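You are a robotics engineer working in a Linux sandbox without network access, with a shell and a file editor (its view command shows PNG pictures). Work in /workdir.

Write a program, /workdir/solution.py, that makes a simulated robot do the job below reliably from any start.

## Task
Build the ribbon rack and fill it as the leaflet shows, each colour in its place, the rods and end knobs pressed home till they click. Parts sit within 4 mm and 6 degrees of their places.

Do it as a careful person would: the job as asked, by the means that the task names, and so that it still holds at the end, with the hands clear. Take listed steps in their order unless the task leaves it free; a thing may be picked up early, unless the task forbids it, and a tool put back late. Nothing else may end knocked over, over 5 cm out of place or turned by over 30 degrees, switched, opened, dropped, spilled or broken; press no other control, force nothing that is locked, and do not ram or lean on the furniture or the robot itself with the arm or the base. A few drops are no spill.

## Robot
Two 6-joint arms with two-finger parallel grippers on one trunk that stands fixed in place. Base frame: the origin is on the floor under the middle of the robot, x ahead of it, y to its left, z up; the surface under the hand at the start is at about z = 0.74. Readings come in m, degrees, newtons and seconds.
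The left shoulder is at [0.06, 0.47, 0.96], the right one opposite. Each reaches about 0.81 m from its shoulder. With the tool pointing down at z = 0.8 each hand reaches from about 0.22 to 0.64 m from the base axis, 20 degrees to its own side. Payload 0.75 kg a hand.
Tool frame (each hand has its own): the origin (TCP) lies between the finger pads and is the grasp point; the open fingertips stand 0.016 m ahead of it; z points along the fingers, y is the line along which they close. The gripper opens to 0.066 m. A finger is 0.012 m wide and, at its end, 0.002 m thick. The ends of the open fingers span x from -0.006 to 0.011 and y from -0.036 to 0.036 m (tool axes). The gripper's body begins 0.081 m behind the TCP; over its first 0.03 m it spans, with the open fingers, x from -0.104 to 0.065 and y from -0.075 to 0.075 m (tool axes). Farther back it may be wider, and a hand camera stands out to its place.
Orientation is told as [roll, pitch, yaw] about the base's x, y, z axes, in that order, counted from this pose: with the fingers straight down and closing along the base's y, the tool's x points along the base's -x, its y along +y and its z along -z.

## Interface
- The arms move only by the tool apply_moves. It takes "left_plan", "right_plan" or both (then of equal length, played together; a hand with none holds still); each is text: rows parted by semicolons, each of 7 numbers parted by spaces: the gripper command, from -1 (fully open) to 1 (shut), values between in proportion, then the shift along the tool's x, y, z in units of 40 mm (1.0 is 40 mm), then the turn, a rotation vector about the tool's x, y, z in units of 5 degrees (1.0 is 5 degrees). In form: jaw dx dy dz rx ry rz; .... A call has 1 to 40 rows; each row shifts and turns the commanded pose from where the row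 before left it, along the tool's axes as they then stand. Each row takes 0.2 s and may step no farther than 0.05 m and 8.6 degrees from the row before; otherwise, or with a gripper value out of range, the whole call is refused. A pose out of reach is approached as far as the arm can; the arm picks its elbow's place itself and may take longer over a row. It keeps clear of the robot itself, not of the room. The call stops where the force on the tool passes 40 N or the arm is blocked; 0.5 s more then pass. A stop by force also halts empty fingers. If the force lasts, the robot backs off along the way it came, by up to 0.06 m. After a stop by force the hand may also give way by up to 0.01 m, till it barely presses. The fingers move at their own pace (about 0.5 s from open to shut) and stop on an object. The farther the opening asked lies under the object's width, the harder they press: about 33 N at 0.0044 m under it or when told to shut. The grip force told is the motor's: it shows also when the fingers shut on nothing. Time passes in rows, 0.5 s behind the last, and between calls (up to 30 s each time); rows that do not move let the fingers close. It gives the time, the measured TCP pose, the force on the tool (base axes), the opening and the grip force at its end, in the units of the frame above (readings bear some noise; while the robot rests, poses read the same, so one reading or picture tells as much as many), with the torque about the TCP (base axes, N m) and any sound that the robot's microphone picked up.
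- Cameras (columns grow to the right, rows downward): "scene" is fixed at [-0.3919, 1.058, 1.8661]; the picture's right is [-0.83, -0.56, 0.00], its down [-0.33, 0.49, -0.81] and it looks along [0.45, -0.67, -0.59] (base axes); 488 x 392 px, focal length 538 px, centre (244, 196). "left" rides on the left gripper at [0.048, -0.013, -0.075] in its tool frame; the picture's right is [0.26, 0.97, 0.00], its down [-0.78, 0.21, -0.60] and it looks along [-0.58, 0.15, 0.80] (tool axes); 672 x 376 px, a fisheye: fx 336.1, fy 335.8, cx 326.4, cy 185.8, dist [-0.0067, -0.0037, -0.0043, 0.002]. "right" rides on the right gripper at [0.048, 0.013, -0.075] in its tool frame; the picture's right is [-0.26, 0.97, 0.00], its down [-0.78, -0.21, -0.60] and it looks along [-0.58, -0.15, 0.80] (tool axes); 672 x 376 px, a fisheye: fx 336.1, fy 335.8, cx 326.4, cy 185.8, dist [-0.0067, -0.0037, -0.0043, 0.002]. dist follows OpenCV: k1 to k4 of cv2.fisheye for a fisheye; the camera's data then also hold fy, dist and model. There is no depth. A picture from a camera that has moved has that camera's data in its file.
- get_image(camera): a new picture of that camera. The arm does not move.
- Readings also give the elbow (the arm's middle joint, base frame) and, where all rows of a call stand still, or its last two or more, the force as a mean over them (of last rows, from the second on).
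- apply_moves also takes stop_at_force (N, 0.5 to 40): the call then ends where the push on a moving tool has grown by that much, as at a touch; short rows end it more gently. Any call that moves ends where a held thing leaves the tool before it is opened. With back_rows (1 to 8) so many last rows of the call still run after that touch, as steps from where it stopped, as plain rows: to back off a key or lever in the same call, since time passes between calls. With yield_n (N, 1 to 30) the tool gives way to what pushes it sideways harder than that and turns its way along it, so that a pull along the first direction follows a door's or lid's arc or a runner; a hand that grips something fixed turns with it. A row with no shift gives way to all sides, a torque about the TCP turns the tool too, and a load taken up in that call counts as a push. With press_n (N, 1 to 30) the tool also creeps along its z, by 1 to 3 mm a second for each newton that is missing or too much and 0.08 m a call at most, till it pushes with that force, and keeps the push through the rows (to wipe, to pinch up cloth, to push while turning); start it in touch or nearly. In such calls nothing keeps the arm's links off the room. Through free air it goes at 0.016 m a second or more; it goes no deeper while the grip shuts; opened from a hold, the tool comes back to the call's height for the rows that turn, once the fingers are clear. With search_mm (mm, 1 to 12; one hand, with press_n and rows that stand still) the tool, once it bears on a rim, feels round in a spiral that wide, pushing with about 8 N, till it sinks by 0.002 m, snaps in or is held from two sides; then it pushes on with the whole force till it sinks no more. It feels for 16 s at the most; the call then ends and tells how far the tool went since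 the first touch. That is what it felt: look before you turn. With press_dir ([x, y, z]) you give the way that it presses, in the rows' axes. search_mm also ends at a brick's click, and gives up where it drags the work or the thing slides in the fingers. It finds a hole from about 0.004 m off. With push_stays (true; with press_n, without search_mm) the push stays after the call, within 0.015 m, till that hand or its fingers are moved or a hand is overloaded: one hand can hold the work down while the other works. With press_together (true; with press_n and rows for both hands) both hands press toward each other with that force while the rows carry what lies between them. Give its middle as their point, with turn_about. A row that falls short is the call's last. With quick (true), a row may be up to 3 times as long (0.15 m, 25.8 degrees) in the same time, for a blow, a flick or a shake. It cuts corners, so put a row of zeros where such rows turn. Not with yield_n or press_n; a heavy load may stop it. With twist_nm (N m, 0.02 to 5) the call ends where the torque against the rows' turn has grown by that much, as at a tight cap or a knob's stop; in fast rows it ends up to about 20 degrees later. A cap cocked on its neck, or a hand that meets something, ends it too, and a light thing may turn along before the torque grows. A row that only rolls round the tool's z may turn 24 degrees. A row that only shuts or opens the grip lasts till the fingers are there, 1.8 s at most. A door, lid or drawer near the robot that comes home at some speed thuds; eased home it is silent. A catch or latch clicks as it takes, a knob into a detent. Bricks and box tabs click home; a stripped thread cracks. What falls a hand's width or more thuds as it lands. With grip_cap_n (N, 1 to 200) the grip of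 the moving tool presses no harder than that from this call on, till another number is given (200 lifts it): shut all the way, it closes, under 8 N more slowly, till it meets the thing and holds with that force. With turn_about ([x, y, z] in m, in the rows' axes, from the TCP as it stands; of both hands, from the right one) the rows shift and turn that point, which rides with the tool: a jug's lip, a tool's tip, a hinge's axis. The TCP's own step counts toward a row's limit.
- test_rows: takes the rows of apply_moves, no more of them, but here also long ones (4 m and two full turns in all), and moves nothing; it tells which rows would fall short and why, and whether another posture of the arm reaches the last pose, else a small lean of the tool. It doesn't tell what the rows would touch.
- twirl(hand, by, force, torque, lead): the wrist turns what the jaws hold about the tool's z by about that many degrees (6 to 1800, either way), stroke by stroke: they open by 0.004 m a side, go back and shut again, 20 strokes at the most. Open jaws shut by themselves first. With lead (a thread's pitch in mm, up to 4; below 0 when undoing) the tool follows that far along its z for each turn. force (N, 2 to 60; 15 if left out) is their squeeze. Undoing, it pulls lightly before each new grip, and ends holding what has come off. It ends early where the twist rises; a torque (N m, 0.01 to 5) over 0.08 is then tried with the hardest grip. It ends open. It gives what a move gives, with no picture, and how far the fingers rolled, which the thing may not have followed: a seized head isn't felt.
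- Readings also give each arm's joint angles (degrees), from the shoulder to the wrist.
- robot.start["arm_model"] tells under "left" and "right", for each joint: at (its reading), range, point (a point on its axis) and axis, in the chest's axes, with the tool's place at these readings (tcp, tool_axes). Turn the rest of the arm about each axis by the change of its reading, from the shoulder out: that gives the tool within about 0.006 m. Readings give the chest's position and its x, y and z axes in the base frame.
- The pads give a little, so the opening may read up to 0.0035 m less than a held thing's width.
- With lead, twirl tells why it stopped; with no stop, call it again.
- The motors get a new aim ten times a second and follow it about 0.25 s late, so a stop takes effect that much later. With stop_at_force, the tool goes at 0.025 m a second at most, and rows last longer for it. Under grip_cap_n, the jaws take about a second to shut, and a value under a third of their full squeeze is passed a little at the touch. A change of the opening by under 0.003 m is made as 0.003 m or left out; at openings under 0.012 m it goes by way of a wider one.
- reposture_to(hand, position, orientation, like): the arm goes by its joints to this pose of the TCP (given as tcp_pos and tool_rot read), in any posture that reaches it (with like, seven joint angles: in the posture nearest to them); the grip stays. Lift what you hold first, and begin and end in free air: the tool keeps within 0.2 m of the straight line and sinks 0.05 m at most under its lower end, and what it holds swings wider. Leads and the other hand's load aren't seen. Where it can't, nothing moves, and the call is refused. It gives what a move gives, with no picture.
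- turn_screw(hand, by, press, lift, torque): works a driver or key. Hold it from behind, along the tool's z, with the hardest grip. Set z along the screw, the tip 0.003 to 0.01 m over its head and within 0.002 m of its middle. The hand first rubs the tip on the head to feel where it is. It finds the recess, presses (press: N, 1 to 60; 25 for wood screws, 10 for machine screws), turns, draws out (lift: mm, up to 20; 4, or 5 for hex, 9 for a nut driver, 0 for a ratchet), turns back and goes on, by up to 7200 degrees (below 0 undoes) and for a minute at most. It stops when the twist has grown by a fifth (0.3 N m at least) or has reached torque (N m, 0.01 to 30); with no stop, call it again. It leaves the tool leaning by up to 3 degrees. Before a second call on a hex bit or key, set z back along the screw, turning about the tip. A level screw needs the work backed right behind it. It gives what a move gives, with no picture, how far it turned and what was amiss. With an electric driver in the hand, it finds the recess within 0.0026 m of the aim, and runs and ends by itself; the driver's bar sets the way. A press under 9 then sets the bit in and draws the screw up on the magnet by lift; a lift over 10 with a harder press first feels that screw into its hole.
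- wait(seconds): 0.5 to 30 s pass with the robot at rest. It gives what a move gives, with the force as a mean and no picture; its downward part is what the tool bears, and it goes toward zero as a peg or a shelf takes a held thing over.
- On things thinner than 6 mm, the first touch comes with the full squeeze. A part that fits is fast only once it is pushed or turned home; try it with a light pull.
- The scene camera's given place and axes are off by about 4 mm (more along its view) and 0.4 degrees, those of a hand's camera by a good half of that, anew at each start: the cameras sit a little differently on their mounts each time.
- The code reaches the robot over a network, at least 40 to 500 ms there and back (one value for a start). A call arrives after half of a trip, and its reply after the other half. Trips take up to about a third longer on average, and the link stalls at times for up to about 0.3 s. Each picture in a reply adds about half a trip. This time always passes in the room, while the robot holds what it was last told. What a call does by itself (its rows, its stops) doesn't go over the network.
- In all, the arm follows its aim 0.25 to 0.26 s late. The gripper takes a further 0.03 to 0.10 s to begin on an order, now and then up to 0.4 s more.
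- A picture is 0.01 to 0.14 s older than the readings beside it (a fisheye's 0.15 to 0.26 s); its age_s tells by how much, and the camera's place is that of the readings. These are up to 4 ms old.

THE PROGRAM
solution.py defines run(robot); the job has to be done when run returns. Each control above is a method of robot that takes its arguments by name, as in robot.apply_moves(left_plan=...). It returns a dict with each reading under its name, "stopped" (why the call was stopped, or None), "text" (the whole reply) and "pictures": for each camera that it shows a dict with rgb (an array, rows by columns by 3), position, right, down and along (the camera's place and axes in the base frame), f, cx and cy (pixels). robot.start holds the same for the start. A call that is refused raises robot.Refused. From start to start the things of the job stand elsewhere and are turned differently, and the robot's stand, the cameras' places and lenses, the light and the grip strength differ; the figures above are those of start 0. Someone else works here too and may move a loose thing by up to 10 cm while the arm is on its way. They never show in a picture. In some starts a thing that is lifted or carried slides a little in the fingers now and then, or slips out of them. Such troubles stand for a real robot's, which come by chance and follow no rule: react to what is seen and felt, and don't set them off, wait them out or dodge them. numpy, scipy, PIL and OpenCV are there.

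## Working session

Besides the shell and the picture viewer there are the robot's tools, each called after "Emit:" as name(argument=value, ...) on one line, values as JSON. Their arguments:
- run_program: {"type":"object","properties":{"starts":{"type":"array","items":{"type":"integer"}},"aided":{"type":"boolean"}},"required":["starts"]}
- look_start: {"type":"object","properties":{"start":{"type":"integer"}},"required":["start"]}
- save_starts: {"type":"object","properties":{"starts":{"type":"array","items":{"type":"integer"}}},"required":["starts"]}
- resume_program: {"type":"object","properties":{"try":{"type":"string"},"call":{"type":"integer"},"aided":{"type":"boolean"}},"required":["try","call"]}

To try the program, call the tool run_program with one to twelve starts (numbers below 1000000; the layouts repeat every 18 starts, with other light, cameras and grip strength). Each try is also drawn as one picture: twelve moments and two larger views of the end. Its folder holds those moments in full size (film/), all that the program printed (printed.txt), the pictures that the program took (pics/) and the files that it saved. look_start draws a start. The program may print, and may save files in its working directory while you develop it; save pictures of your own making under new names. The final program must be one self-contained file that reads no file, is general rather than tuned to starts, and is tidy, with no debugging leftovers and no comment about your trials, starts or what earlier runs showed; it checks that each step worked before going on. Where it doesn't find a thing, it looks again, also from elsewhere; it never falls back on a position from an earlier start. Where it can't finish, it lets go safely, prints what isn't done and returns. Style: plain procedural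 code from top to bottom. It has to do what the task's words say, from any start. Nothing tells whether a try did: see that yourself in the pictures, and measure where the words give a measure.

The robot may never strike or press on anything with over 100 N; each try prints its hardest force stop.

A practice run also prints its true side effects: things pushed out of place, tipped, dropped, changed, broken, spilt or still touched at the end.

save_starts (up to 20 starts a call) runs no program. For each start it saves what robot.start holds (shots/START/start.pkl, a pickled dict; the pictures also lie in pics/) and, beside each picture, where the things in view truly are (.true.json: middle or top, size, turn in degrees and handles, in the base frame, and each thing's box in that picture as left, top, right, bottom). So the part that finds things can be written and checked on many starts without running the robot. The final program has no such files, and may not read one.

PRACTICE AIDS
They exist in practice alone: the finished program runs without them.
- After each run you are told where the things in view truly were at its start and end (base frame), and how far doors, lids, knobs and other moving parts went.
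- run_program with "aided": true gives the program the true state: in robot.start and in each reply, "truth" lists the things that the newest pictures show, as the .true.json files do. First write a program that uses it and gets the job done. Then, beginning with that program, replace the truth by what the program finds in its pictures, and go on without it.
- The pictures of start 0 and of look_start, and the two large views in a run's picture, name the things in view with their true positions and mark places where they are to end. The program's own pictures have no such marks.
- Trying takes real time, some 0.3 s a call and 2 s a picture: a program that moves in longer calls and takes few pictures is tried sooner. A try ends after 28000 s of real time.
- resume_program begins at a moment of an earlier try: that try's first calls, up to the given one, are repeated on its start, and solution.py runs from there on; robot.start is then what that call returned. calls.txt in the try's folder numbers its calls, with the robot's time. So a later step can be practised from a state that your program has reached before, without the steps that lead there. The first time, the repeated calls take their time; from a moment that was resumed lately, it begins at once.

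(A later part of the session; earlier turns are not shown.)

```bash
cd /workdir/w; cat p1_geom.py p2_shapes.py
```

```text
"""Builds the ribbon rack with two arms and their hand cameras.

Every part has a shape model. Its edges are fitted to the hand pictures, and one Kalman filter keeps the
poses of the parts together with the errors of the arms' readings. All moves aim at the filter's poses.
Lengths are in metres (in mm where a table says so), angles in degrees. Poses are 4 x 4 matrices.
"""
import cv2
import numpy as np
from scipy.linalg import block_diag
from scipy.optimize import linear_sum_assignment
from scipy.spatial import ConvexHull

MM = 0.001
DEG = np.pi / 180
X, Y, Z = np.eye(3)
HANDS = ("left", "right")
OTHER = {"left": "right", "right": "left"}
TABLE = 0.74


# ---------------------------------------------------------------- poses

def unit(v):
    return np.asarray(v, float) / (np.linalg.norm(v) + 1e-12)


def skew(v):
    return np.array([[0, -v[2], v[1]], [v[2], 0, -v[0]], [-v[1], v[0], 0]])


def rotation(vector):
    return cv2.Rodrigues(np.array(vector, float))[0]


def turn(axis, degrees):
    return rotation(unit(axis) * degrees * DEG)


def rotation_vector(R):
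    sine = np.array([R[2, 1] - R[1, 2], R[0, 2] - R[2, 0], R[1, 0] - R[0, 1]]) / 2
    angle = np.arctan2(np.linalg.norm(sine), (np.trace(R) - 1) / 2)
    return unit(sine) * angle if angle < 3 else cv2.Rodrigues(np.array(R, float))[0].ravel()


def swing(a, b):
    """The least rotation that takes direction a to direction b."""
    axis = np.cross(a, b)
    return rotation(unit(axis) * np.arctan2(np.linalg.norm(axis), np.dot(a, b)))


def pose(R=None, p=(0, 0, 0)):
    T = np.eye(4)
    T[:3, 3] = p
    if R is not None:
        T[:3, :3] = R
    return T


def shift(x, y, z):
    return pose(None, np.array([x, y, z]) * MM)


def moved(T, step):
    return pose(T[:3, :3], T[:3, 3] + step)


def inverse(T):
    return pose(T[:3, :3].T, -T[:3, :3].T @ T[:3, 3])


def apply(T, points):
    return np.asarray(points) @ T[:3, :3].T + T[:3, 3]


def from_twist(twist):
    return pose(rotation(twist[3:]), twist[:3])


def to_twist(T):
    return np.r_[T[:3, 3], rotation_vector(T[:3, :3])]


def adjoint(T):
    A = np.zeros((6, 6))
    A[:3, :3] = A[3:, 3:] = T[:3, :3]
    A[:3, 3:] = skew(T[:3, 3]) @ T[:3, :3]
    return A


def blend(A, B, part):
    R = A[:3, :3] @ rotation(rotation_vector(A[:3, :3].T @ B[:3, :3]) * part)
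    return pose(R, A[:3, 3] + (B[:3, 3] - A[:3, 3]) * part)


def apart(A, B):
    """Distance and angle between two poses."""
    twist = to_twist(inverse(A) @ B)
    return np.linalg.norm(twist[:3]), np.linalg.norm(twist[3:]) / DEG


def heading(T):
    return np.arctan2(T[1, 0], T[0, 0]) / DEG


def wrap(degrees):
    return (degrees + 180) % 360 - 180


# ---------------------------------------------------------------- the arms' kinematics

SIDE = {"left": -1, "right": 1}
UPPER_ARM, FOREARM, HAND_LENGTH, ARM_BEND = 0.3059, 0.3, 0.1997, 78.77
FLANGE = np.array([[0, 0, 1.0], [0, 1, 0], [-1, 0, 0]])
DOWN = np.diag([-1.0, 1, -1])


def shoulder(hand):
    return np.array([0.06, -0.47 * SIDE[hand], 0.96])


def links(hand, q):
    """The tool's pose, and a point and the axis of each joint."""
    s = SIDE[hand]
    waist = turn(Z, s * q[0])
    elbow = shoulder(hand) + waist @ turn(Y, q[1] - ARM_BEND) @ X * UPPER_ARM
    forearm = waist @ turn(Y, q[1] + q[2] - 90)
    wrist = elbow + forearm[:, 0] * FOREARM
    rolled = forearm @ turn(X, s * q[3])
    R = rolled @ turn(Y, q[4]) @ turn(X, s * q[5]) @ FLANGE
    points = np.array([shoulder(hand), shoulder(hand), elbow, wrist, wrist, wrist])
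    axes = np.array([s * Z, waist[:, 1], waist[:, 1], s * forearm[:, 0], rolled[:, 1], s * R[:, 2]])
    return pose(R, wrist + R[:, 2] * HAND_LENGTH), points, axes


def joints_for(hand, T):
    """The joint angles for a tool pose, with the elbow up and the wrist bent down."""
    s = SIDE[hand]
    wrist = T[:3, 3] - T[:3, 2] * HAND_LENGTH - shoulder(hand)
    rise = np.arcsin(wrist[2] / np.linalg.norm(wrist)) / DEG
    d = np.clip(np.linalg.norm(wrist), 0.05, UPPER_ARM + FOREARM - 1e-5)
    upper = np.arccos((UPPER_ARM ** 2 + d * d - FOREARM ** 2) / (2 * UPPER_ARM * d)) / DEG
    lower = np.arccos((FOREARM ** 2 + d * d - UPPER_ARM ** 2) / (2 * FOREARM * d)) / DEG
    waist = np.arctan2(wrist[1], wrist[0]) / DEG
    lift = ARM_BEND - rise - upper
    bend = 90 - lift - rise + lower
    M = (turn(Z, waist) @ turn(Y, lift + bend - 90)).T @ T[:3, :3] @ FLANGE.T
    return np.array([s * waist, lift, bend, s * np.arctan2(M[1, 0], -M[2, 0]) / DEG,
                     np.arccos(np.clip(M[0, 0], -1, 1)) / DEG, s * np.arctan2(M[0, 1], M[0, 2]) / DEG])


def ease(hand, T):
    """How many degrees the nearest joint is from a limit or a singular posture; below 0, out of reach."""
    q = joints_for(hand, T)
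    return min(68 - q[1], q[2] - 26, 150 - q[2], 120 - abs(q[3]), q[4] - 12, 118 - q[4], 168 - abs(q[5]))


# ---------------------------------------------------------------- shapes (given in mm)
# The rack's frame lies in the middle of the base's top: x along the slot toward the upright's tall end,
# y along the rods toward the upright. Every part has these axes when it is in its place.

OUTLINE, CREASE, HOLLOW = 0, 1, 2      # an edge shows only against the background, always, or as a dark hole's rim


def edge_points(points, along, face_a, face_b, kind, spacing):
    count = len(points)
    index = np.arange(count) - count // 2
    rank = np.where(index == 0, 16, np.minimum(index & -index, 16))
    columns = [points * MM] + [np.broadcast_to(v, (count, 3)) for v in (along, face_a, face_b)]
    return np.column_stack(columns + [np.full(count, kind), rank * spacing * MM])


def straight_edge(a, b, face_a, face_b, kind, margin=2.0):
    length = np.linalg.norm(np.subtract(b, a))
    steps = np.arange(margin, length - margin + 0.01, 1.5)
    steps += (length - margin - steps[-1]) / 2
    along = unit(np.subtract(b, a))
    return edge_points(a + steps[:, None] * along, along, face_a, face_b, kind, 1.5)


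def round_edge(centre, face, radius, kind):
    count = 16 if radius < 6 else 32 if radius < 15 else 96
    angles = np.arange(count)[:, None] * 2 * np.pi / count
    across = unit(np.cross(face, [0.3, 0.5, 0.8]))
    out = across * np.cos(angles) + np.cross(face, across) * np.sin(angles)
    wall = -out if kind == HOLLOW else out
    return edge_points(centre + radius * out, np.cross(face, out), face, wall, kind, 2 * np.pi * radius / count)


def prism(outline, axis, low, high, kinds=(OUTLINE, CREASE, OUTLINE), margin=2.0):
    """A convex outline drawn out along an axis. kinds: those of the low, high and side edges, or None."""
    outline = np.array(outline, float)
    runs = np.roll(outline, -1, 0) - outline
    normals = np.insert([unit([v, -u]) for u, v in runs], axis, 0, axis=1)
    up = np.eye(3)[axis]
    lows, highs = np.insert(outline, axis, low, axis=1), np.insert(outline, axis, high, axis=1)
    edges = []
    for i, normal in enumerate(normals):
        j = (i + 1) % len(normals)
        for kind, a, b, face in zip(kinds, (lows[i], highs[i], lows[j]), (lows[j], highs[j], highs[j]),
                                    (-up, up, normals[j])):
            if kind is not None:
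                edges.append(straight_edge(a, b, normal, face, kind, margin))
    corners = np.vstack([lows, highs]) * MM
    planes = np.vstack([normals, -up, up])
    return {"corners": corners, "planes": planes, "offsets": (corners @ planes.T).max(0), "edges": edges}


def block(xs, ys, zs, kinds=(None, None, None), margin=2.0):
    return prism([(xs[0], ys[0]), (xs[1], ys[0]), (xs[1], ys[1]), (xs[0], ys[1])], 2, *zs, kinds, margin)


def drum(centre, axis, low, high, radius, rims=(None, None), sides=True):
    """A cylinder. rims: the kinds of its low and high rims, or None."""
    centre = np.array(centre, float)
    ends = [centre + axis * low, centre + axis * high]
    edges = [round_edge(end, face, radius, kind) for end, face, kind in zip(ends, (-axis, axis), rims)
             if kind is not None]
    corners = np.vstack([round_edge(end, axis, radius, CREASE)[::1 if radius < 6 else 2 if radius < 15 else 4, :3]
                         for end in ends])
    return {"corners": corners, "start": ends[0] * MM, "axis": axis, "length": (high - low) * MM,
            "radius": radius * MM, "sides": sides, "edges": edges}


def hull(corners):
    """The convex body round some corners."""
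    corners = np.array(corners, float) * MM
    planes = np.unique(ConvexHull(corners).equations.round(6), axis=0)
    return {"corners": corners, "planes": planes[:, :3], "offsets": -planes[:, 3], "edges": []}


def shape(colour, solids, marks=()):
    for solid in solids:
        solid["centre"] = (solid["corners"].min(0) + solid["corners"].max(0)) / 2
        solid["reach"] = np.linalg.norm(solid["corners"] - solid["centre"], axis=1).max() * 1.02
    edges = [e for solid in solids for e in solid["edges"]] + list(marks)
    return {"colour": colour, "solids": solids, "edges": np.vstack(edges + [np.zeros((0, 14))])}


SLOT_X, SLOT_Y, SLOT_SIZE = 14.3, 74.7, (60.15, 9.1)
BASE_SIZE = (120, 110, 28)
BAR_X, BAR_Y, BAR_LEGS = -105.4, -10.0, 50.0
BAR_SHOULDER, BAR_FOOT = 24.0, 34.0
UPRIGHT_HALF, TENON = 8.9, 22.3
ROD_HOLES = [(-72.3, 42.0), (0.0, 77.0), (72.3, 112.0)]
ROD_ENDS = [111.4, 92.9, 74.4]
PEG, COLLAR, TIP = 11.4, 7.9, 10.0
SPOOL_WIDTH, SPOOL_RADIUS = 18.0, 28.0
KNOB_HALF, KNOB_RADIUS = 8.9, 12.5


def base_shape():
    x, y, height = BASE_SIZE
    corners = [np.array([SLOT_X + i * SLOT_SIZE[0], SLOT_Y + j * SLOT_SIZE[1], 0])
               for i, j in ((-1, -1), (1, -1), (1, 1), (-1, 1))]
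    marks = [straight_edge(corners[i], corners[(i + 1) % 4], Z, wall, HOLLOW) for i, wall in enumerate((Y, -X, -Y, X))]
    marks += [round_edge([BAR_X, BAR_Y + s * BAR_LEGS, 0], Z, 3.4, HOLLOW) for s in (-1, 1)]
    return shape("beech", [block((-x, x), (-y, y), (-height, 0), (OUTLINE, CREASE, None), 6)], marks)


def upright_shape():
    plate = prism([(-100, 0), (100, 0), (100, 141.6), (51, 141.6), (-100, 69.7)], 1, -UPRIGHT_HALF, UPRIGHT_HALF,
                  (CREASE, CREASE, OUTLINE))
    plate["edges"] = [rows[(rows[:, 2] > 0) | (abs(rows[:, 0]) > 61 * MM)] for rows in plate["edges"]]
    tenon = block((-60, 60), (-UPRIGHT_HALF, UPRIGHT_HALF), (-TENON, 0), (OUTLINE, None, OUTLINE))
    holes = [round_edge([x, -UPRIGHT_HALF, z], -Y, 5.1, HOLLOW) for x, z in ROD_HOLES]
    return shape("walnut", [plate, tenon], holes)


def rod_shape(end):
    return shape("beech", [drum((0, 0, 0), Y, 0, PEG, 4.75, (None, OUTLINE)),
                           drum((0, 0, 0), Y, -COLLAR, 0, 10.2, (CREASE, CREASE)),
                           drum((0, 0, 0), Y, TIP - end, -COLLAR, 5.85, (OUTLINE, None)),
                           drum((0, 0, 0), Y, -end, TIP - end, 3.65, (CREASE, None))])


def knob_shape():
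    return shape("walnut", [drum((0, 0, 0), Y, -KNOB_HALF, KNOB_HALF, KNOB_RADIUS, (OUTLINE, OUTLINE))],
                 [round_edge([0, KNOB_HALF, 0], Y, 3.8, HOLLOW)])


def spool_shape(colour):
    half = SPOOL_WIDTH / 2
    return shape(colour, [drum((0, 0, 0), Y, -half, half, SPOOL_RADIUS, (CREASE, CREASE), False)],
                 [round_edge([0, s * half, 0], s * Y, 7.7, HOLLOW) for s in (-1, 1)])


def bar_shape():
    beam = block((-6.6, 6.6), (-63.7, 63.7), (-5.6, 5.6), (OUTLINE, OUTLINE, OUTLINE), 3)
    legs = [drum((0, s * BAR_LEGS, 0), Z, -BAR_SHOULDER, -6, 5.75, (OUTLINE, None)) for s in (-1, 1)]
    pegs = [drum((0, s * BAR_LEGS, 0), Z, -BAR_FOOT, -BAR_SHOULDER, 3.6, (OUTLINE, None)) for s in (-1, 1)]
    return shape("walnut", [beam] + legs + pegs)


ROD_HOMES = [(120.1 - 52.1 * k, -66.4, 22) for k in range(3)]
KNOB_HOMES = [(-45.3, -75.6 - 55.1 * k, 19.4) for k in range(3)]
BAR_HOME = (-112.3, -121.3, 41.7)


def mat_shape():
    cradles = [block((x - 10.5, x + 10.5), (y - s - 3.5, y - s + 3.5), (6, 20))
               for (x, y, _), end in zip(ROD_HOMES, ROD_ENDS) for s in (17, end - 19)]
    cradles += [block((x - 14, x + 14), (y - 7, y + 7), (6, 10)) for x, y, _ in KNOB_HOMES]
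    return shape("felt", [block((-150, 150), (-221.5, 28.5), (0, 6), (None, OUTLINE, None), 4),
                          block((-56, 56), (-16, 16), (6, 24.5)), block((-127, -99), (-184, -58), (6, 18.5))] + cradles)


def tray_shape():
    rails = [block((x + s * 23 - 3.5, x + s * 23 + 3.5), (-112, 112), (6, 13)) for x in (-98, 0, 98) for s in (-1, 1)]
    return shape("plywood", [block((-150, 150), (-120, 120), (0, 6), (OUTLINE, OUTLINE, None), 4)] + rails)


def stand_shape():
    """The room that the leaflet's stand takes, from the middle between the mat and the tray."""
    return shape(None, [hull([(x, y, z) for x, z in ((165, 0), (400, 0), (400, 330), (350, 330)) for y in (-250, 250)])])


FINGER_OUTLINE = [[(9.5, 0, 15.7), (-1.4, 0, 15.7), (-11.7, 2.9, -12), (-23.3, 6.1, -45)],
                  [(8.4, 2.4, 15.5), (13.1, 12.5, -8), (18.6, 24.1, -35)]]
FINGER_BODY = [[(9.5, 0, 15.7), (-1.4, 0, 15.7), (8.4, 2.4, 15.7), (-1, 2.4, 15.7), (13.1, 12.5, -8), (-10, 12.5, -8),
                (19.5, 25, -37), (-21, 25, -37), (19.5, 5, -37), (-21, 5, -37)],
               [(x, y, z) for x, z in ((19.5, -37), (26.5, -43), (28, -52), (22, -85), (-25, -85), (-31, -50),
                                       (-21, -37)) for y in (5.5, 28)]]


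def finger_shape(side, outlined):
    """A finger with its inner face at y = 0; outlined: with the edges that the hand's own camera sees."""
    mirror = np.array([1, side, 1])
    marks = []
    for line in FINGER_OUTLINE if outlined else []:
        line = np.array(line) * mirror
        for a, b in zip(line, line[1:]):
            out = np.cross(b - a, a - [48, 0, -75])
            out = unit(out) * np.sign(out @ (a - mirror * [5, 6, -10]))
            marks.append(straight_edge(a, b, out, out, CREASE))
    return shape("finger", [hull(np.array(corners) * mirror) for corners in FINGER_BODY], marks)


def hand_shape():
    return shape("finger", [block((-40, 30), (-75, 75), (-125, -81)), block((-110, -30), (-24, 24), (-135, -81)),
                            block((25, 65), (-25, 25), (-100, -72)), drum((0, 0, 0), Z, -230, -125, 36, sides=False)])
```

```bash
cd /workdir/w; cat p3_filter.py
```

```text
# ---------------------------------------------------------------- the filter
# Each thing has a pose on its parent (None: the room) and six places in the covariance, for a small twist
# in its own frame. A hand's parent pose is what its readings and its arm's errors give.

ARM_SPREAD = np.r_[np.full(6, 2 * DEG), np.full(4, 0.7 * DEG), np.full(3, 10 * MM), np.full(3, 4 * MM),
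                   np.full(3, 0.7 * DEG)]       # joint offsets, sag of four joints, arm's place, tool's place
WOBBLE = np.r_[np.full(3, 0.7 * MM), np.full(3, 0.2 * DEG)]     # what these errors leave unexplained
READ_MOUNT = {"left": from_twist(np.array([0.0477, -0.0126, -0.0738, -0.5434, -0.419, 1.2644])),
              "right": from_twist(np.array([0.0477, 0.0128, -0.0753, -0.448, -0.583, 1.7593]))}

things = {}
arms = {}
world = {}


def spread(mm, degrees, axes=None):
    """A covariance from spreads along and about some axes."""
    A = adjoint(pose(axes))
    return A @ np.diag(np.r_[np.ones(3) * mm * MM, np.ones(3) * degrees * DEG] ** 2) @ A.T


def reserve(count):
    size = len(world["cov"])
    world["cov"] = np.pad(world["cov"], (0, count))
    return slice(size, size + count)


def put(name, parent, T, cov, form=None):
    """Sets a thing's pose anew, forgetting what was known of it."""
    if name not in things:
        things[name] = {"at": reserve(6), "shape": form}
    thing = things[name]
    thing.update(parent=parent, pose=T, lost=False)
    world["cov"][thing["at"], :] = world["cov"][:, thing["at"]] = 0
    world["cov"][thing["at"], thing["at"]] = cov


def loosen(name, cov):
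    world["cov"][things[name]["at"], things[name]["at"]] += cov


def true_tool(hand, read):
    """Where the tool is at a reading, and how that depends on the arm's errors (a twist in the room)."""
    errors = arms[hand]["errors"]
    q = joints_for(hand, read)
    ideal, points, axes = links(hand, q)
    weight = np.einsum("ij,ij->i", np.cross(ideal[:3, 3] - ideal[:3, 2] * 0.1 - points, Z), axes)
    sag = np.zeros((6, 4))
    sag[1:5] = np.diag(weight[1:5] / [0.5, 0.3, 0.1, 0.1])
    bent, points, axes = links(hand, q + (errors[:6] + sag @ errors[6:10]) / DEG)
    T = moved(bent @ inverse(ideal) @ read, errors[10:13]) @ from_twist(errors[13:])
    joints = np.column_stack([np.cross(points + errors[10:13], axes), axes]).T
    return T, np.hstack([joints, joints @ sag, np.eye(6, 3), adjoint(T)])


def where(name):
    if name is None:
        return np.eye(4)
    return (arms[name]["tool"] if name in HANDS else where(things[name]["parent"])) @ things[name]["pose"]


def on(parent, name):
    """A thing's pose in another thing's frame."""
    return inverse(where(parent)) @ where(name)


def riding(name, carrier):
    return name is not None and (name == carrier or riding(things[name]["parent"], carrier))


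def root(name):
    """The thing, on the table or in a hand, on which a thing rides."""
    parent = things[name]["parent"]
    return name if parent is None or parent in HANDS else root(parent)


def lost(name):
    return things[root(name)]["lost"]


def family(carrier):
    """A thing and all that rides on it."""
    return [name for name in things if riding(name, carrier)]


def dependence(name):
    """How a thing's pose, as a twist in the room, depends on the filter's state."""
    A = np.zeros((6, len(world["cov"])))
    while name is not None:
        A[:, things[name]["at"]] = adjoint(where(name))
        if name in HANDS:
            A[:, arms[name]["at"]] = arms[name]["slopes"]
        name = things[name]["parent"]
    return A


def relation(name, against):
    """How a thing's pose relative to another thing, as a twist in its own frame, depends on the state."""
    return adjoint(inverse(where(name))) @ (dependence(name) - dependence(against))


def doubt(name, against):
    A = relation(name, against)
    return A @ world["cov"] @ A.T


def hand_over(name, parent):
    """Lets a thing ride on another parent from now on."""
    thing, A, cov = things[name], relation(name, parent), world["cov"]
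    rows = A @ cov
    rows[:, thing["at"]] = rows @ A.T
    cov[thing["at"], :], cov[:, thing["at"]] = rows, rows.T
    thing.update(pose=on(parent, name), parent=parent)


def measure(name, against, T, cov):
    """Corrects the filter by a thing's pose on another thing, known to within cov."""
    A = relation(name, against)
    gain = world["cov"] @ A.T @ np.linalg.inv(A @ world["cov"] @ A.T + cov)
    correct(snapshot(), gain @ to_twist(inverse(on(against, name)) @ T))
    world["cov"] = world["cov"] - gain @ (A @ world["cov"])


def snapshot():
    return {n: t["pose"] for n, t in things.items()}, {h: a["errors"] for h, a in arms.items()}


def correct(start, change):
    """Sets the state to a snapshot plus a change."""
    for name, T in start[0].items():
        step = change[things[name]["at"]]
        things[name]["pose"] = T @ from_twist(step) if step.any() else T
    for hand, arm in arms.items():
        arm["errors"] = start[1][hand] + change[arm["at"]]
        arm["tool"], arm["slopes"] = true_tool(hand, arm["read"])


def note_pose(hand, read):
    """Takes a new reading of a tool's pose; the unexplained error is renewed as the arm moves."""
    arm, thing = arms[hand], things[hand]
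    distance, angle = apart(arm["read"], read)
    keep = np.exp(-(distance + angle * 0.003) / 0.06 - 0.01)
    thing["pose"] = from_twist(to_twist(thing["pose"]) * keep)
    world["cov"][thing["at"], :] *= keep
    world["cov"][:, thing["at"]] *= keep
    loosen(hand, np.diag(WOBBLE ** 2) * (1 - keep ** 2))
    arm["read"] = read
    arm["tool"], arm["slopes"] = true_tool(hand, read)


def read_pose(reply, hand):
    roll, pitch, yaw = reply[hand + "_tool_rot"]
    return pose(turn(Z, yaw) @ turn(Y, pitch) @ turn(X, roll) @ DOWN, reply[hand + "_tcp_pos"])


def note_gap(hand, gap):
    arms[hand]["gap"] = gap
    for side in (-1, 1):
        things[f"{hand} finger {side}"]["pose"] = pose(None, Y * side * gap / 2)


def start_filter(reply):
    for table in (things, arms, world):
        table.clear()
    world.update(cov=np.zeros((0, 0)), white={})
    for hand in HANDS:
        read = read_pose(reply, hand)
        arm = arms[hand] = {"at": reserve(len(ARM_SPREAD)), "errors": np.zeros(len(ARM_SPREAD)), "read": read}
        arm["tool"], arm["slopes"] = true_tool(hand, read)
        cov = np.diag(ARM_SPREAD ** 2)
        tip = np.hstack([np.eye(3), -skew(read[:3, 3])]) @ arm["slopes"]      # the tool's place is off by a few mm only
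        gain = cov @ tip.T @ np.linalg.inv(tip @ cov @ tip.T + np.eye(3) * (6 * MM) ** 2)
        world["cov"][arm["at"], arm["at"]] = cov - gain @ tip @ cov
        put(hand, None, np.eye(4), np.diag(WOBBLE ** 2), hand_shape())
        put(hand + " eye", hand, pose(READ_MOUNT[hand][:3, :3], [0.048, 0.013 * SIDE[hand], -0.0757]), spread(2.2, 0.25))
        for side in (-1, 1):
            put(f"{hand} finger {side}", hand, np.eye(4), spread(0, 0), finger_shape(side, True))
        note_gap(hand, reply[hand + "_finger_gap"])


# ---------------------------------------------------------------- pictures

# log(red / green), log(blue / green) against the table's grey: mean, spread along and across the way from
# grey to that mean; then the least and the most brightness against the table's.
COLOURS = {
    "beech": (0.26, -0.44, 0.11, 0.05, 0.3, 3.0), "walnut": (0.36, -0.32, 0.12, 0.055, 0.08, 1.1),
    "felt": (-0.42, -0.28, 0.14, 0.07, 0.15, 1.5), "plywood": (0.27, -0.33, 0.1, 0.05, 0.2, 1.1),
    "finger": (0.03, -0.06, 0.08, 0.08, 0.0, 0.75), "black": (0.02, -0.04, 0.07, 0.07, 0.0, 0.75),
    "red": (1.0, -0.02, 0.3, 0.12, 0.1, 2.0), "orange": (0.55, -0.85, 0.25, 0.12, 0.2, 2.5),
    "yellow": (0.16, -1.1, 0.35, 0.1, 0.2, 2.5), "green": (-0.65, -0.62, 0.25, 0.12, 0.1, 2.0),
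    "blue": (-0.5, 0.5, 0.22, 0.12, 0.1, 2.0), "purple": (0.42, 0.72, 0.25, 0.12, 0.1, 2.0),
    "pink": (0.58, 0.24, 0.2, 0.1, 0.25, 2.5), "teal": (-0.85, -0.06, 0.3, 0.09, 0.1, 2.0)}
NO_MARKS = np.zeros((0, 4))


def project(lens, points):
    """Pixels of points in the camera's frame."""
    radius = np.hypot(points[..., 0], points[..., 1]) + 1e-12
    angle = np.arctan2(radius, points[..., 2])
    scale = angle * np.polyval(np.r_[lens["dist"][::-1], 1], np.minimum(angle, 1.4) ** 2) / radius
    return points[..., :2] * scale[..., None] * [lens["f"], lens["fy"]] + [lens["cx"], lens["cy"]]


def pixel_step(lens, points, directions):
    """Pixels that points move for each metre along directions."""
    return (project(lens, points + directions * 1e-5) - project(lens, points)) / 1e-5


def in_frame(view, pixels, border=3):
    size = np.array(view["image"].shape[1::-1])
    inside = ((pixels > border) & (pixels < size - 1 - border)).all(-1)
    return inside & (np.linalg.norm(pixels - [view["lens"]["cx"], view["lens"]["cy"]], axis=-1) < 345)


def sample(image, pixels):
    flat = pixels.reshape(-1, 2).astype(np.float32)
    rows = np.pad(flat, ((0, -len(flat) % 256 + 256), (0, 0))).reshape(-1, 256, 2)
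    values = cv2.remap(image, rows, None, cv2.INTER_LINEAR, borderMode=cv2.BORDER_REPLICATE)
    return values.reshape(-1, *image.shape[2:])[:len(flat)].reshape(pixels.shape[:-1] + image.shape[2:])


def tint(rgb):
    """Two logarithmic colour ratios and the logarithm of the brightness."""
    logs = np.log(rgb + 8.0)
    return np.stack([logs[..., 0] - logs[..., 1], logs[..., 2] - logs[..., 1], np.log(rgb.mean(-1) + 2.0)], -1)


def likeness(tints, colour):
    """From 0 to 1: how well tints (against the table's) go with a colour."""
    if colour == "ribbon":
        return np.max([likeness(tints, one) for one in set(SPOOL_COLOURS) - {"black"}], axis=0)
    red, blue, along, across, dark, bright = COLOURS[colour]
    way = unit([red, blue])
    a, b = tints[..., 0] - red, tints[..., 1] - blue
    off = ((a * way[0] + b * way[1]) / along) ** 2 + ((b * way[0] - a * way[1]) / across) ** 2
    light = np.maximum(0, np.maximum(np.log(dark + 1e-3) - tints[..., 2], tints[..., 2] - np.log(bright)))
    return 1 / (1 + ((off + (light / 0.1) ** 2) / 6) ** 2)


def crosses(solid, eye, rays, lengths):
    """Which rays from the eye pass through a solid before they end."""
    skin = 0.3 * MM
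    if "planes" in solid:
        planes, offsets, near, far = solid["planes"], solid["offsets"] - skin, 0, lengths
    else:
        axis, start = solid["axis"], eye - solid["start"]
        planes = np.array([-axis, axis])
        offsets = planes @ solid["start"] + [-skin, solid["length"] - skin]
        flat, start = rays - np.outer(rays @ axis, axis), start - axis * (start @ axis)
        a, b = (flat ** 2).sum(1) + 1e-12, flat @ start
        root = np.sqrt(np.maximum(b * b - a * (start @ start - (solid["radius"] - skin) ** 2), 0))
        near, far = np.maximum((-b - root) / a, 0), np.minimum((-b + root) / a, lengths)
    slopes = rays @ planes.T + 1e-12
    meets = (offsets - planes @ eye) / slopes
    return np.maximum(near, np.where(slopes < 0, meets, -9).max(1)) < np.minimum(far, np.where(slopes > 0, meets, 9).min(1))


def hidden(hand, points, but=()):
    """Which points, in the frame of a hand's camera, lie behind a known thing."""
    lengths = np.linalg.norm(points, axis=1)
    rays = points / lengths[:, None]
    covered = np.zeros(len(points), bool)
    camera = inverse(where(hand + " eye"))
    for name, thing in things.items():
        if thing["shape"] is None or lost(name) or name == hand or name in but:
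            continue
        T = camera @ where(name)
        eye = inverse(T)[:3, 3]
        for solid in thing["shape"]["solids"]:
            centre = apply(T, solid["centre"])
            ahead = rays @ centre
            near = np.flatnonzero((centre @ centre - np.maximum(ahead, 0) ** 2 < solid["reach"] ** 2)
                                  & (lengths > ahead - solid["reach"]) & ~covered)
            if len(near):
                covered[near] = crosses(solid, eye, rays[near] @ T[:3, :3], lengths[near])
    return covered


def facing_edges(form, eye):
    """The edge points of a shape that face an eye: place, direction, way out, kind (OUTLINE if against the
    background) and the spacing that they stand for."""
    rows = [form["edges"]]
    for solid in form["solids"]:
        if solid.get("sides"):
            axis, to_eye = solid["axis"], eye - solid["start"]
            to_eye = to_eye - axis * (to_eye @ axis)
            cosine = min(solid["radius"] / np.linalg.norm(to_eye), 1)
            for side in (-1, 1):
                out = unit(to_eye) * cosine + side * np.cross(axis, unit(to_eye)) * np.sqrt(1 - cosine ** 2)
                a = (solid["start"] + out * solid["radius"]) / MM
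                rows.append(straight_edge(a, a + axis * solid["length"] / MM, out + 0.3 * unit(to_eye),
                                          out - 0.3 * unit(to_eye), OUTLINE))
    rows = np.vstack(rows)
    sight = eye - rows[:, :3]
    sight /= np.linalg.norm(sight, axis=1)[:, None]
    a, b, kind = (sight * rows[:, 6:9]).sum(1), (sight * rows[:, 9:12]).sum(1), rows[:, 12]
    if form["colour"] == "finger":
        return rows[:, :3], rows[:, 3:6], rows[:, 6:9], np.full(len(rows), OUTLINE), rows[:, 13]
    outline = (a * b < 0) & (kind != HOLLOW)
    keep = outline | ((kind == CREASE) & (np.minimum(a, b) > 0.12)) | ((kind == HOLLOW) & (a > 0.25))
    out = np.where((kind == HOLLOW)[:, None], rows[:, 9:12], rows[:, 6:9] + rows[:, 9:12])
    return rows[keep, :3], rows[keep, 3:6], out[keep], np.where(outline, OUTLINE, kind)[keep], rows[keep, 13]


def visible_edges(view, names):
    """The edge points of these things that the picture should show, some 4 pixels apart."""
    hand, lens = view["hand"], view["lens"]
    camera = inverse(where(hand + " eye"))
    found = []
    for number, name in enumerate(names):
        T = camera @ where(name)
        local, along, out, kind, spacing = facing_edges(things[name]["shape"], inverse(T)[:3, 3])
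        points = apply(T, local)
        runs = pixel_step(lens, points, along @ T[:3, :3].T)
        speed = np.linalg.norm(runs, axis=1) + 1e-9
        normals = runs[:, ::-1] * [-1, 1] / speed[:, None]
        normals *= np.sign((pixel_step(lens, points, out @ T[:3, :3].T) * normals).sum(1))[:, None]
        keep = in_frame(view, project(lens, points)) & (points[:, 2] > 0) & (spacing * speed > 3)
        found.append(np.column_stack([local, points, normals, kind, np.full(len(kind), number)])[keep])
    found = np.vstack(found)
    own = np.array([name.startswith(hand) for name in names])[found[:, 9].astype(int)]
    fingers = [name for name in names if name.startswith(hand)]
    found = found[np.where(own, ~hidden(hand, found[:, 3:6], fingers), ~hidden(hand, found[:, 3:6]))]
    pixels = project(lens, found[:, 3:6])
    own = np.array([name.startswith(hand) for name in names])[found[:, 9].astype(int)]
    found = found[own | (sample(view["fingers"], pixels) < 0.5)]
    return {"local": found[:, :3], "pixels": project(lens, found[:, 3:6]), "normals": found[:, 6:8],
            "kind": found[:, 8], "thing": found[:, 9].astype(int)}


def paint(view, names, grow):
    """A mask of where these things lie in the picture, grown by some pixels."""
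    mask = np.zeros(view["image"].shape[:2], np.uint8)
    camera = inverse(where(view["hand"] + " eye"))
    for name in names:
        for solid in things[name]["shape"]["solids"]:
            corners = apply(camera @ where(name), solid["corners"])
            corners = corners[corners[:, 2] > 0.002]
            if len(corners) > 2:
                rim = corners[cv2.convexHull((corners[:, :2] / corners[:, 2:]).astype(np.float32), returnPoints=False)[:, 0]]
                steps = np.linspace(0, 1, 6, endpoint=False)[:, None]
                rim = (rim[:, None] * (1 - steps) + np.roll(rim, -1, 0)[:, None] * steps).reshape(-1, 3)
                cv2.fillPoly(mask, [project(view["lens"], rim).round().astype(np.int32)], 1)
    return cv2.dilate(mask, cv2.getStructuringElement(cv2.MORPH_ELLIPSE, (2 * grow + 1,) * 2)).astype(np.float32)


def edge_candidates(view, edges, names, widths):
    """Across each edge point, the three likeliest edges of the picture: offsets and scores."""
    reach = np.ceil(widths.max()) + 3
    steps = np.arange(-reach, reach + 0.1, 0.5)
    normals = edges["normals"][:, None]
    line = edges["pixels"][:, None] + steps[:, None] * normals
    rgb = sum(sample(view["image"], line + side * normals[..., ::-1] * [-1, 1]) for side in (-1, 0, 1)) / 3
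    slope = np.linalg.norm(rgb[:, 2:] - rgb[:, :-2], axis=2)[:, 2:-2]
    before, peak, after = slope[:, :-2], slope[:, 1:-1], slope[:, 2:]
    inner, outer = rgb[:, :-8], rgb[:, 8:]
    offsets = steps[4:-4] + np.clip(0.25 * (before - after) / np.minimum(before - 2 * peak + after, -1e-6), -0.25, 0.25)
    contrast = np.linalg.norm(inner - outer, axis=2) / (inner.mean(2) + outer.mean(2) + 50)
    score = np.clip(contrast / 0.12, 0, 1) * np.clip(peak / 5, 0, 1) * (0.8 + 0.2 * peak / (peak.max(1, keepdims=True) + 1e-6))
    tints = [tint(side) - view["white"] for side in (inner, outer)]
    for number, name in enumerate(names):
        rows = edges["thing"] == number
        inside, outside = (likeness(t[rows], things[name]["shape"]["colour"]) for t in tints)
        kind, darker = edges["kind"][rows, None], (tints[1] - tints[0])[rows, :, 2] < -0.03
        score[rows] *= np.select([kind == OUTLINE, kind == CREASE],
                                 [(0.1 + 0.9 * inside) * (1 - 0.4 * outside), 0.7 * np.minimum(inside, outside)],
                                 (0.2 + 0.8 * inside) * darker)
    score *= (peak > before) & (peak >= after) & (abs(offsets) < widths[:, None])
    best = np.argsort(-score, axis=1)[:, :3]
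    return np.take_along_axis(offsets, best, 1), np.take_along_axis(score, best, 1)


def edge_slopes(view, edges, relative):
    """How far the edge points have moved across their edges, and how that depends on their things' twists."""
    T = np.array(relative)[edges["thing"]]
    points = np.einsum("nij,nj->ni", T[:, :3, :3], edges["local"]) + T[:, :3, 3]
    pixels = project(view["lens"], points)
    pull = np.column_stack([((project(view["lens"], points + T[:, :3, k] * 1e-5) - pixels) * edges["normals"]).sum(1)
                            for k in range(3)]) / 1e-5
    return ((pixels - edges["pixels"]) * edges["normals"]).sum(1), np.hstack([pull, np.cross(edges["local"], pull)])


def settle(view, names):
    """Fits these things' edges to the picture and corrects the filter's poses. Gives the covariance that
    follows and each thing's marks: for each edge point its pixel, its kind and whether it was found."""
    eye, count = view["hand"] + " eye", len(names)
    start, cov = snapshot(), world["cov"]
    model_error = block_diag(*[spread(0.08, 0.1) if "finger" in name else spread(0.15, 0.1) for name in names])
    extra, change, after = np.zeros(6 * count), np.zeros(len(cov)), None
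    for stage in range(4):
        A = np.vstack([relation(name, eye) for name in names])
        before = A @ cov @ A.T + model_error
        edges = visible_edges(view, names)
        thing = edges["thing"]
        if len(thing) == 0:
            return cov, {name: NO_MARKS for name in names}
        slopes = edge_slopes(view, edges, [on(eye, name) for name in names])[1]
        own = before.reshape(count, 6, count, 6)[np.arange(count), :, np.arange(count)]
        doubts = np.sqrt(np.einsum("ni,nij,nj->n", slopes, own[thing], slopes))
        widths = np.clip((3 * doubts + 2).clip(0, 18) / 2 ** stage, 3, None)
        offsets, scores = edge_candidates(view, edges, names, widths)
        for sharpen in (0.6, 0.4, 0.28):
            relative = [on(eye, name) @ from_twist(extra[6 * k:6 * k + 6]) for k, name in enumerate(names)]
            gone, slopes = edge_slopes(view, edges, relative)
            misses = offsets - gone[:, None]
            weights = scores / (1 + (misses / (widths * sharpen)[:, None]) ** 2) ** 2
            best = weights.argmax(1)[:, None]
            miss, weight, score = (np.take_along_axis(v, best, 1)[:, 0] for v in (misses, weights, scores))
            weighted = slopes * (weight / (widths * 0.3) ** 2)[:, None]
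            H = block_diag(*[weighted[thing == k].T @ slopes[thing == k] for k in range(count)])
            pull = np.concatenate([weighted[thing == k].T @ miss[thing == k] for k in range(count)])
            mixing = np.linalg.inv(np.eye(6 * count) + H @ before)
            force = mixing @ (pull + H @ (A @ change + extra))
            change, extra = cov @ (A.T @ force), model_error @ force
            correct(start, change)
        if widths.max() <= 3:
            break
    after = cov - cov @ A.T @ (mixing @ H) @ A @ cov
    good = (abs(miss) < 1.2) & (score > 0.15)
    return (after + after.T) / 2, {name: np.column_stack([edges["pixels"], edges["kind"], good])[thing == k]
                                   for k, name in enumerate(names)}


def support(marks, kinds=(OUTLINE, HOLLOW)):
    """How many edge points of these kinds should show, and which share of them was found."""
    found = marks[np.isin(marks[:, 2], kinds), 3]
    return len(found), found.sum() / max(1, len(found))


def pixel_doubts(view, names):
    """For each thing of which the picture should show enough: by how many pixels its edges may be off."""
    eye, edges = view["hand"] + " eye", visible_edges(view, names)
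    slopes = edge_slopes(view, edges, [on(eye, name) for name in names])[1]
    own = [slopes[edges["thing"] == k] for k in range(len(names))]
    return {name: np.sqrt(((rows @ doubt(name, eye)) * rows).sum(1).mean())
            for name, rows in zip(names, own) if len(rows) >= 6}


def fit(view, sought=()):
    """Corrects the filter by a picture, beginning with the sought things and those whose places in it are best
    known. Things whose edges aren't where they should be are left out."""
    hand, view["marks"] = view["hand"], {}
    unseen = (OTHER[hand], hand) if arms[hand]["gap"] < 8 * MM else OTHER[hand]
    left = [name for name, thing in things.items() if thing["shape"] and len(thing["shape"]["edges"])
            and not lost(name) and not name.startswith(unseen)]
    for first in (True, False):
        doubts = pixel_doubts(view, left) if left else {}
        least = min([value for name, value in doubts.items() if things[name]["parent"] != hand], default=0)
        limit = np.clip(2 * least, 5, 12) if first and not sought else 5
        names = [name for name, value in doubts.items() if value < limit or any(riding(name, one) for one in sought)]
        left = [name for name in doubts if name not in names]
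        start = snapshot()
        while names:
            cov, marks = settle(view, names)
            view["marks"].update(marks)
            poor = [name for name in names if support(marks[name])[1] < (0.5 if doubts[name] < 3 else 0.65)]
            if not poor:
                world["cov"] = cov
                break
            correct(start, np.zeros(len(cov)))
            names = [name for name in names if name not in poor]


def plane_pixels(view, points):
    """Pixels of points of the room, and whether the picture shows them past the fingers."""
    local = apply(inverse(where(view["hand"] + " eye")), points)
    pixels = project(view["lens"], local)
    return pixels, in_frame(view, pixels) & (local[..., 2] > 0) & (sample(view["fingers"], pixels) < 0.5)


def make_view(hand, picture):
    """Takes in a hand's picture with the reading that comes with it."""
    axes = np.column_stack([picture["right"], picture["down"], picture["along"]])
    u, _, v = np.linalg.svd(axes)
    note_pose(hand, pose(u @ v, picture["position"]) @ inverse(READ_MOUNT[hand]))
    view = {"hand": hand, "marks": {}, "lens": {key: picture[key] for key in ("f", "fy", "cx", "cy", "dist")},
            "image": cv2.GaussianBlur(picture["rgb"].astype(np.float32), (0, 0), 0.6)}
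    fingers = [f"{hand} finger {side}" for side in (-1, 1)]
    view["fingers"] = paint(view, fingers, 5 if hand in world["white"] else 16)
    xs, ys = np.meshgrid(np.arange(0.3, 0.66, 0.008), np.arange(-0.6, 0.55, 0.008))
    pixels, shown = plane_pixels(view, np.column_stack([xs.ravel(), ys.ravel(), np.full(xs.size, TABLE)]))
    tints = tint(sample(view["image"], pixels[shown]))
    tints = tints[(tints[:, 2] > np.log(55)) & (tints[:, 2] < np.log(215))]
    white = world["white"].get(hand, np.array([0, 0.03, np.log(130)]))
    for window in (0.06, 0.04) if hand in world["white"] else (0.22, 0.12, 0.06):
        grey = tints[np.linalg.norm(tints[:, :2] - white[:2], axis=1) < window]
        if len(grey) > 150:
            white = np.median(grey, axis=0)
    world["white"].setdefault(hand, white)
    view["white"] = white.astype(np.float32)
    return view
```

```bash
cd /workdir/w; cat p4_find.py
```

```text
# ---------------------------------------------------------------- finding things

def footprints(group, T, eye, height, size, cell):
    """For each colour of some shapes that lie at T: where the eye sees it, cast on a level plane."""
    labels = np.zeros((size, size), np.uint8)
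    colours = sorted({form["colour"] for form, _ in group})
    for form, place in group:
        for solid in form["solids"]:
            rays = apply(T @ place, solid["corners"]) - eye
            cast = eye[:2] + rays[:, :2] * (height - eye[2]) / np.minimum(rays[:, 2:], -0.02)
            corners = cv2.convexHull(((cast - T[:2, 3]) / cell + size // 2).astype(np.float32))
            cv2.fillConvexPoly(labels, (corners * 16).astype(np.int32), colours.index(form["colour"]) + 1, shift=4)
    return {colour: (labels == k + 1).astype(np.float32) for k, colour in enumerate(colours)}


def scan(view, group, rest, centre, reach, yaws, cell, known=()):
    """Slides and turns a group of shapes over the picture, as it lies level in a resting pose. Gives the
    best pose for each turn with its score (1 at the most), the best first. known: things that cover their places."""
    eye = where(view["hand"] + " eye")[:3, 3]
    radius = max(np.linalg.norm(apply(place, solid["corners"]), axis=1).max()
                 for form, place in group for solid in form["solids"])
    half = int((radius * 1.3 + 0.012) / cell)
    steps = np.arange(-int(reach / cell) - half, int(reach / cell) + half + 1) * cell
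    grid = np.stack(np.broadcast_arrays(centre[0] + steps, centre[1] + steps[:, None], rest[2, 3]), -1)
    pixels, shown = plane_pixels(view, grid)
    shown &= sample(paint(view, known, 2), pixels) < 0.5
    tints = tint(sample(view["image"], pixels)) - view["white"]
    evidence = {colour: ((2 * likeness(tints, colour) - 1) * shown).astype(np.float32)
                for colour in {form["colour"] for form, _ in group}}
    band = np.ones((2 * int(np.clip(radius / 12 / cell, 2, 3)) + 1,) * 2)
    results = []
    for yaw in yaws:
        T = pose(turn(Z, yaw), [centre[0], centre[1], 0]) @ rest
        scores = 0
        for colour, inside in footprints(group, T, eye, rest[2, 3], 2 * half + 1, cell).items():
            rim, around = inside - cv2.erode(inside, band), cv2.dilate(inside, band) - inside
            template = sum(share * mask / (mask.sum() + 1) for share, mask in ((0.3, inside), (0.3, rim), (-0.4, around)))
            scores = scores + cv2.matchTemplate(evidence[colour], template, cv2.TM_CCORR) / len(evidence)
        _, score, _, (column, row) = cv2.minMaxLoc(scores)
        results.append((score, moved(T, [steps[column + half], steps[row + half], 0])))
    return sorted(results, key=lambda result: -result[0])


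def seen(view, name, share=0.6, count=12, kinds=(OUTLINE, HOLLOW)):
    points, found = support(view["marks"].get(name, NO_MARKS), kinds)
    return points >= count and found >= share


def save_filter():
    return snapshot(), world["cov"].copy(), {n: (t["parent"], t["lost"]) for n, t in things.items()}


def restore_filter(saved):
    world["cov"] = saved[1].copy()
    for name, (parent, lost) in saved[2].items():
        things[name].update(parent=parent, lost=lost)
    correct(saved[0], np.zeros(len(saved[1])))


def freedom(name):
    """The frame, given in a thing's own, in whose xy plane it may slide: that of the pads, or the level."""
    if things[name]["parent"] in HANDS:
        return inverse(things[name]["pose"]) @ pose(turn(X, 90), [0.0025, 0, 0.008])
    return pose(where(name)[:3, :3].T)


def unsettle(name, mm, degrees):
    """Allows for a thing having slid."""
    A, tilt = adjoint(freedom(name)), degrees / 4 * (things[name]["parent"] in HANDS)
    loosen(name, A @ spread([mm, mm, 0], [tilt, tilt, degrees]) @ A.T)


def agreement(marks, name):
    """For a thing and all that rides on it: edge points found less those missed, and the share found."""
    points, share = support(np.vstack([NO_MARKS] + [rows for other, rows in marks.items() if riding(other, name)]))
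    return points * (2 * share - 1), share if points >= 12 else 1


def second_guess(view, name, before, sought):
    """Tries whether a thing fits the picture better a little way off, starting from the filter as it was
    before the picture. Gives the filter from which the better fit starts."""
    first, first_marks = save_filter(), view["marks"]
    shown = [other for other in first_marks if riding(other, name)]
    mm, degrees = (6, 12) if things[name]["parent"] in HANDS else (12, 4 if name in HOLDERS else 12)
    steps = [(x, y, 0) for x in (0, -1, 1) for y in (0, -1, 1)] + [(0, 0, -1), (0, 0, 1)]
    best = -np.inf, None
    for x, y, z in steps:
        restore_filter(before)
        F = freedom(name)
        things[name]["pose"] = things[name]["pose"] @ F @ shift(x * mm, y * mm, 0) @ pose(turn(Z, z * degrees)) @ inverse(F)
        unsettle(name, mm * 0.6, degrees * 0.6)
        score, share = agreement(settle(view, shown)[1], name)
        if score > best[0]:
            best = score, things[name]["pose"]
        if share > 0.87 and score > 30:
            break
    restore_filter(before)
    things[name]["pose"] = best[1]
    unsettle(name, mm * 0.6, degrees * 0.6)
    guess = save_filter()
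    fit(view, sought)
    if agreement(view["marks"], name)[0] > max(0, agreement(first_marks, name)[0]) * 1.1 + 8:
        return guess
    restore_filter(first)
    view["marks"] = first_marks
    return before


def follow(view, names):
    """Corrects the filter by a picture, minding that these things may have slid."""
    sought = list(dict.fromkeys(root(name) for name in names if not lost(name)))
    before = save_filter()
    fit(view, sought)
    for name in sought:
        if agreement(view["marks"], name)[1] < 0.8:
            before = second_guess(view, name, before, sought)


HOLDERS = ("mat", "tray", "base")
SPOOL_HOMES = [(x, y, 34) for x in (-98, 0, 98) for y in (84, 28, -28, -84)]
RODS, KNOBS, SPOOLS = ([f"{kind} {k + 1}" for k in range(n)] for kind, n in (("rod", 3), ("knob", 3), ("spool", 12)))
LEAFLET = [("red", "orange", "yellow", "green", "blue"), ("purple", "pink", "purple", "pink"), ("teal", "black", "teal")]
SPOOL_COLOURS = [colour for row in LEAFLET for colour in row]


def add_parts():
    """Enters all things, as not yet found, with the parts in their holders."""
    for name, form in (("mat", mat_shape()), ("tray", tray_shape()), ("base", base_shape()), ("bar", bar_shape()),
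                       ("stand", stand_shape())):
        put(name, None, np.eye(4), spread(0, 0), form)
        things[name]["lost"] = True
    put("upright", "mat", shift(0.3, -0.4, 6 + TENON), spread([0.5, 0.3, 0.1], [0.3, 0.1, 0.2]), upright_shape())
    for name, home, end in zip(RODS, ROD_HOMES, ROD_ENDS):
        put(name, "mat", shift(*home), spread([0.3, 0.7, 0.2], [0.2, 0, 0.3]), rod_shape(end))
    for name, home in zip(KNOBS, KNOB_HOMES):
        put(name, "mat", shift(*home), spread([0.3, 0.7, 0.2], [0.3, 0, 0.5]), knob_shape())
    for name, home in zip(SPOOLS, SPOOL_HOMES):
        put(name, "tray", shift(*home), spread([0.3, 0.7, 0.2], [0.3, 0, 0.3]), spool_shape("ribbon"))


def read_colours(view):
    """Adds what the picture shows of each spool's colour to its votes."""
    camera = where(view["hand"] + " eye")
    for name in SPOOLS:
        T = where(name)
        up = unit((inverse(T) @ camera)[:3, 3] * [1, 0, 1])
        rim = np.array([turn(Y, a) @ up * SPOOL_RADIUS * MM + Y * y * MM for a in range(-40, 41, 10) for y in (-3, 0, 3)])
        pixels, shown = plane_pixels(view, apply(T, rim))
        tints = tint(sample(view["image"], pixels[shown])) - view["white"]
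        votes = np.array([likeness(tints, colour).sum() for colour in SPOOL_COLOURS])
        things[name]["votes"] = things[name].get("votes", 0) + votes
    rows, columns = linear_sum_assignment([-np.sqrt(things[name]["votes"]) for name in SPOOLS])
    for row, column in zip(rows, columns):
        things[SPOOLS[row]]["shape"]["colour"] = SPOOL_COLOURS[column]
        things[SPOOLS[row]]["sure"] = things[SPOOLS[row]]["votes"][column] > max(8, 0.8 * things[SPOOLS[row]]["votes"].max())


def try_poses(view, name, candidates, cov):
    """Fits a thing to the picture from each of some poses in the room, and keeps the fit with the most
    edge points found. A thing that is about where it was known to be corrects the arm's errors too."""
    eye, saved, best = view["hand"] + " eye", save_filter(), None
    for T in candidates:
        off = to_twist(inverse(where(name)) @ T)
        if lost(name) or off @ np.linalg.solve(doubt(name, eye) + cov(T) + spread(3, 2), off) > 16:
            put(name, None, T, cov(T))
        else:
            measure(name, eye, inverse(where(eye)) @ T, cov(T) + spread(3, 2))
        fit(view, [name])
        score = agreement(view["marks"], name)[0]
        if best is None or score > best[0]:
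            best = score, view["marks"], save_filter()
        restore_filter(saved)
    restore_filter(best[2])
    view["marks"] = best[1]
    return saved


def level(mm, degrees, up=0.1, tilt=0.05):
    """The covariance of a thing that lies on something level, as a function of its pose."""
    return lambda T: spread([mm, mm, up], [tilt, tilt, degrees], T[:3, :3].T)


def find_holder(view, name, centre, yaws):
    """Looks for the mat, the tray or the base, with the parts that are on it."""
    parts = sorted(family(name)[1:], key=lambda part: on(name, part)[2, 3])
    group = [(things[one]["shape"], on(name, one)) for one in [name] + parts]
    rest = pose(None, [0, 0, TABLE + BASE_SIZE[2] * MM * (name == "base")])
    T = scan(view, group, rest, centre, 0.2, yaws, 5 * MM)[0][1]
    T = scan(view, group, rest, T[:2, 3], 0.05, heading(T) + np.arange(-6, 7, 2), 3 * MM)[0][1]
    bare = name == "base" and not parts
    saved = try_poses(view, name, [T @ pose(turn(Z, yaw)) for yaw in ((0, 90, 180, 270) if bare else (0,))], level(8, 3))
    shown = [part for part in parts if support(view["marks"].get(part, NO_MARKS))[0] >= 8]
    if (seen(view, name, 0.7, 50) and 2 * sum(seen(view, part, 0.6, 8) for part in shown) >= len(shown)
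            and (not bare or seen(view, name, 0.6, 30, [HOLLOW]))):
        return True
    restore_filter(saved)
    return False


def rests(name):
    """The ways a part can lie on something level: its pose over that, and through how many degrees it may be turned."""
    if name == "bar":
        return [(shift(0, 0, BAR_FOOT), 180), (shift(0, 0, 6.6) @ pose(turn(Y, 90)), 360)]
    if name == "upright":
        return [(shift(0, 0, TENON), 360)] + [(shift(0, 0, UPRIGHT_HALF) @ pose(turn(X, a)), 360) for a in (90, -90)]
    if name in RODS:
        return [(shift(0, 0, 10.4) @ pose(turn(X, 3.5)), 360)]
    radius, half = (SPOOL_RADIUS, SPOOL_WIDTH / 2) if name in SPOOLS else (KNOB_RADIUS, KNOB_HALF)
    flat = [(shift(0, 0, half) @ pose(turn(X, a)), 1) for a in ((90,) if name in SPOOLS else (90, -90))]
    return flat + [(shift(0, 0, radius), 180 if name in SPOOLS else 360)]


def ground(points):
    """The height of the table, or of the holder that lies on it, under the highest placed of some points."""
    height = TABLE
    for name in HOLDERS:
        plate = things[name]["shape"]["solids"][0]["corners"]
        local = apply(inverse(where(name)), points)
        if not lost(name) and ((local > plate.min(0)) & (local < plate.max(0)))[:, :2].all(1).any():
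            height = max(height, apply(where(name), plate)[:, 2].max())
    return height


def find_loose(view, name, centre):
    """Looks for a part that lies about by itself."""
    things[name].update(parent=None, pose=where(name), lost=True)
    form, eye = things[name]["shape"], where(view["hand"] + " eye")[:3, 3]
    alike = [other for other, thing in things.items() if thing["shape"] and thing["shape"]["colour"] == form["colour"]
             and not lost(other) and other not in HOLDERS]
    candidates = []
    for rest, turns in rests(name):
        found = scan(view, [(form, np.eye(4))], moved(rest, Z * (TABLE + 4 * MM)), centre, 0.18, range(0, turns, 10),
                     2 * MM, alike)
        kept = []
        for score, T in found:
            if len(kept) < 3 and score > 0.1 and all(apart(T, other)[0] > 0.012 or apart(T, other)[1] > 25 for other in kept):
                kept.append(T)
        for T in kept:
            rise = ground(T[None, :3, 3]) - TABLE - 4 * MM
            candidates.append(moved(T, (eye - T[:3, 3]) * rise / (eye[2] - T[2, 3])))
    if not candidates:
        return False
    saved = try_poses(view, name, candidates, level(4, 6, 3, 6))
    if seen(view, name, 0.7, 14):
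        return True
    restore_filter(saved)
    return False
```

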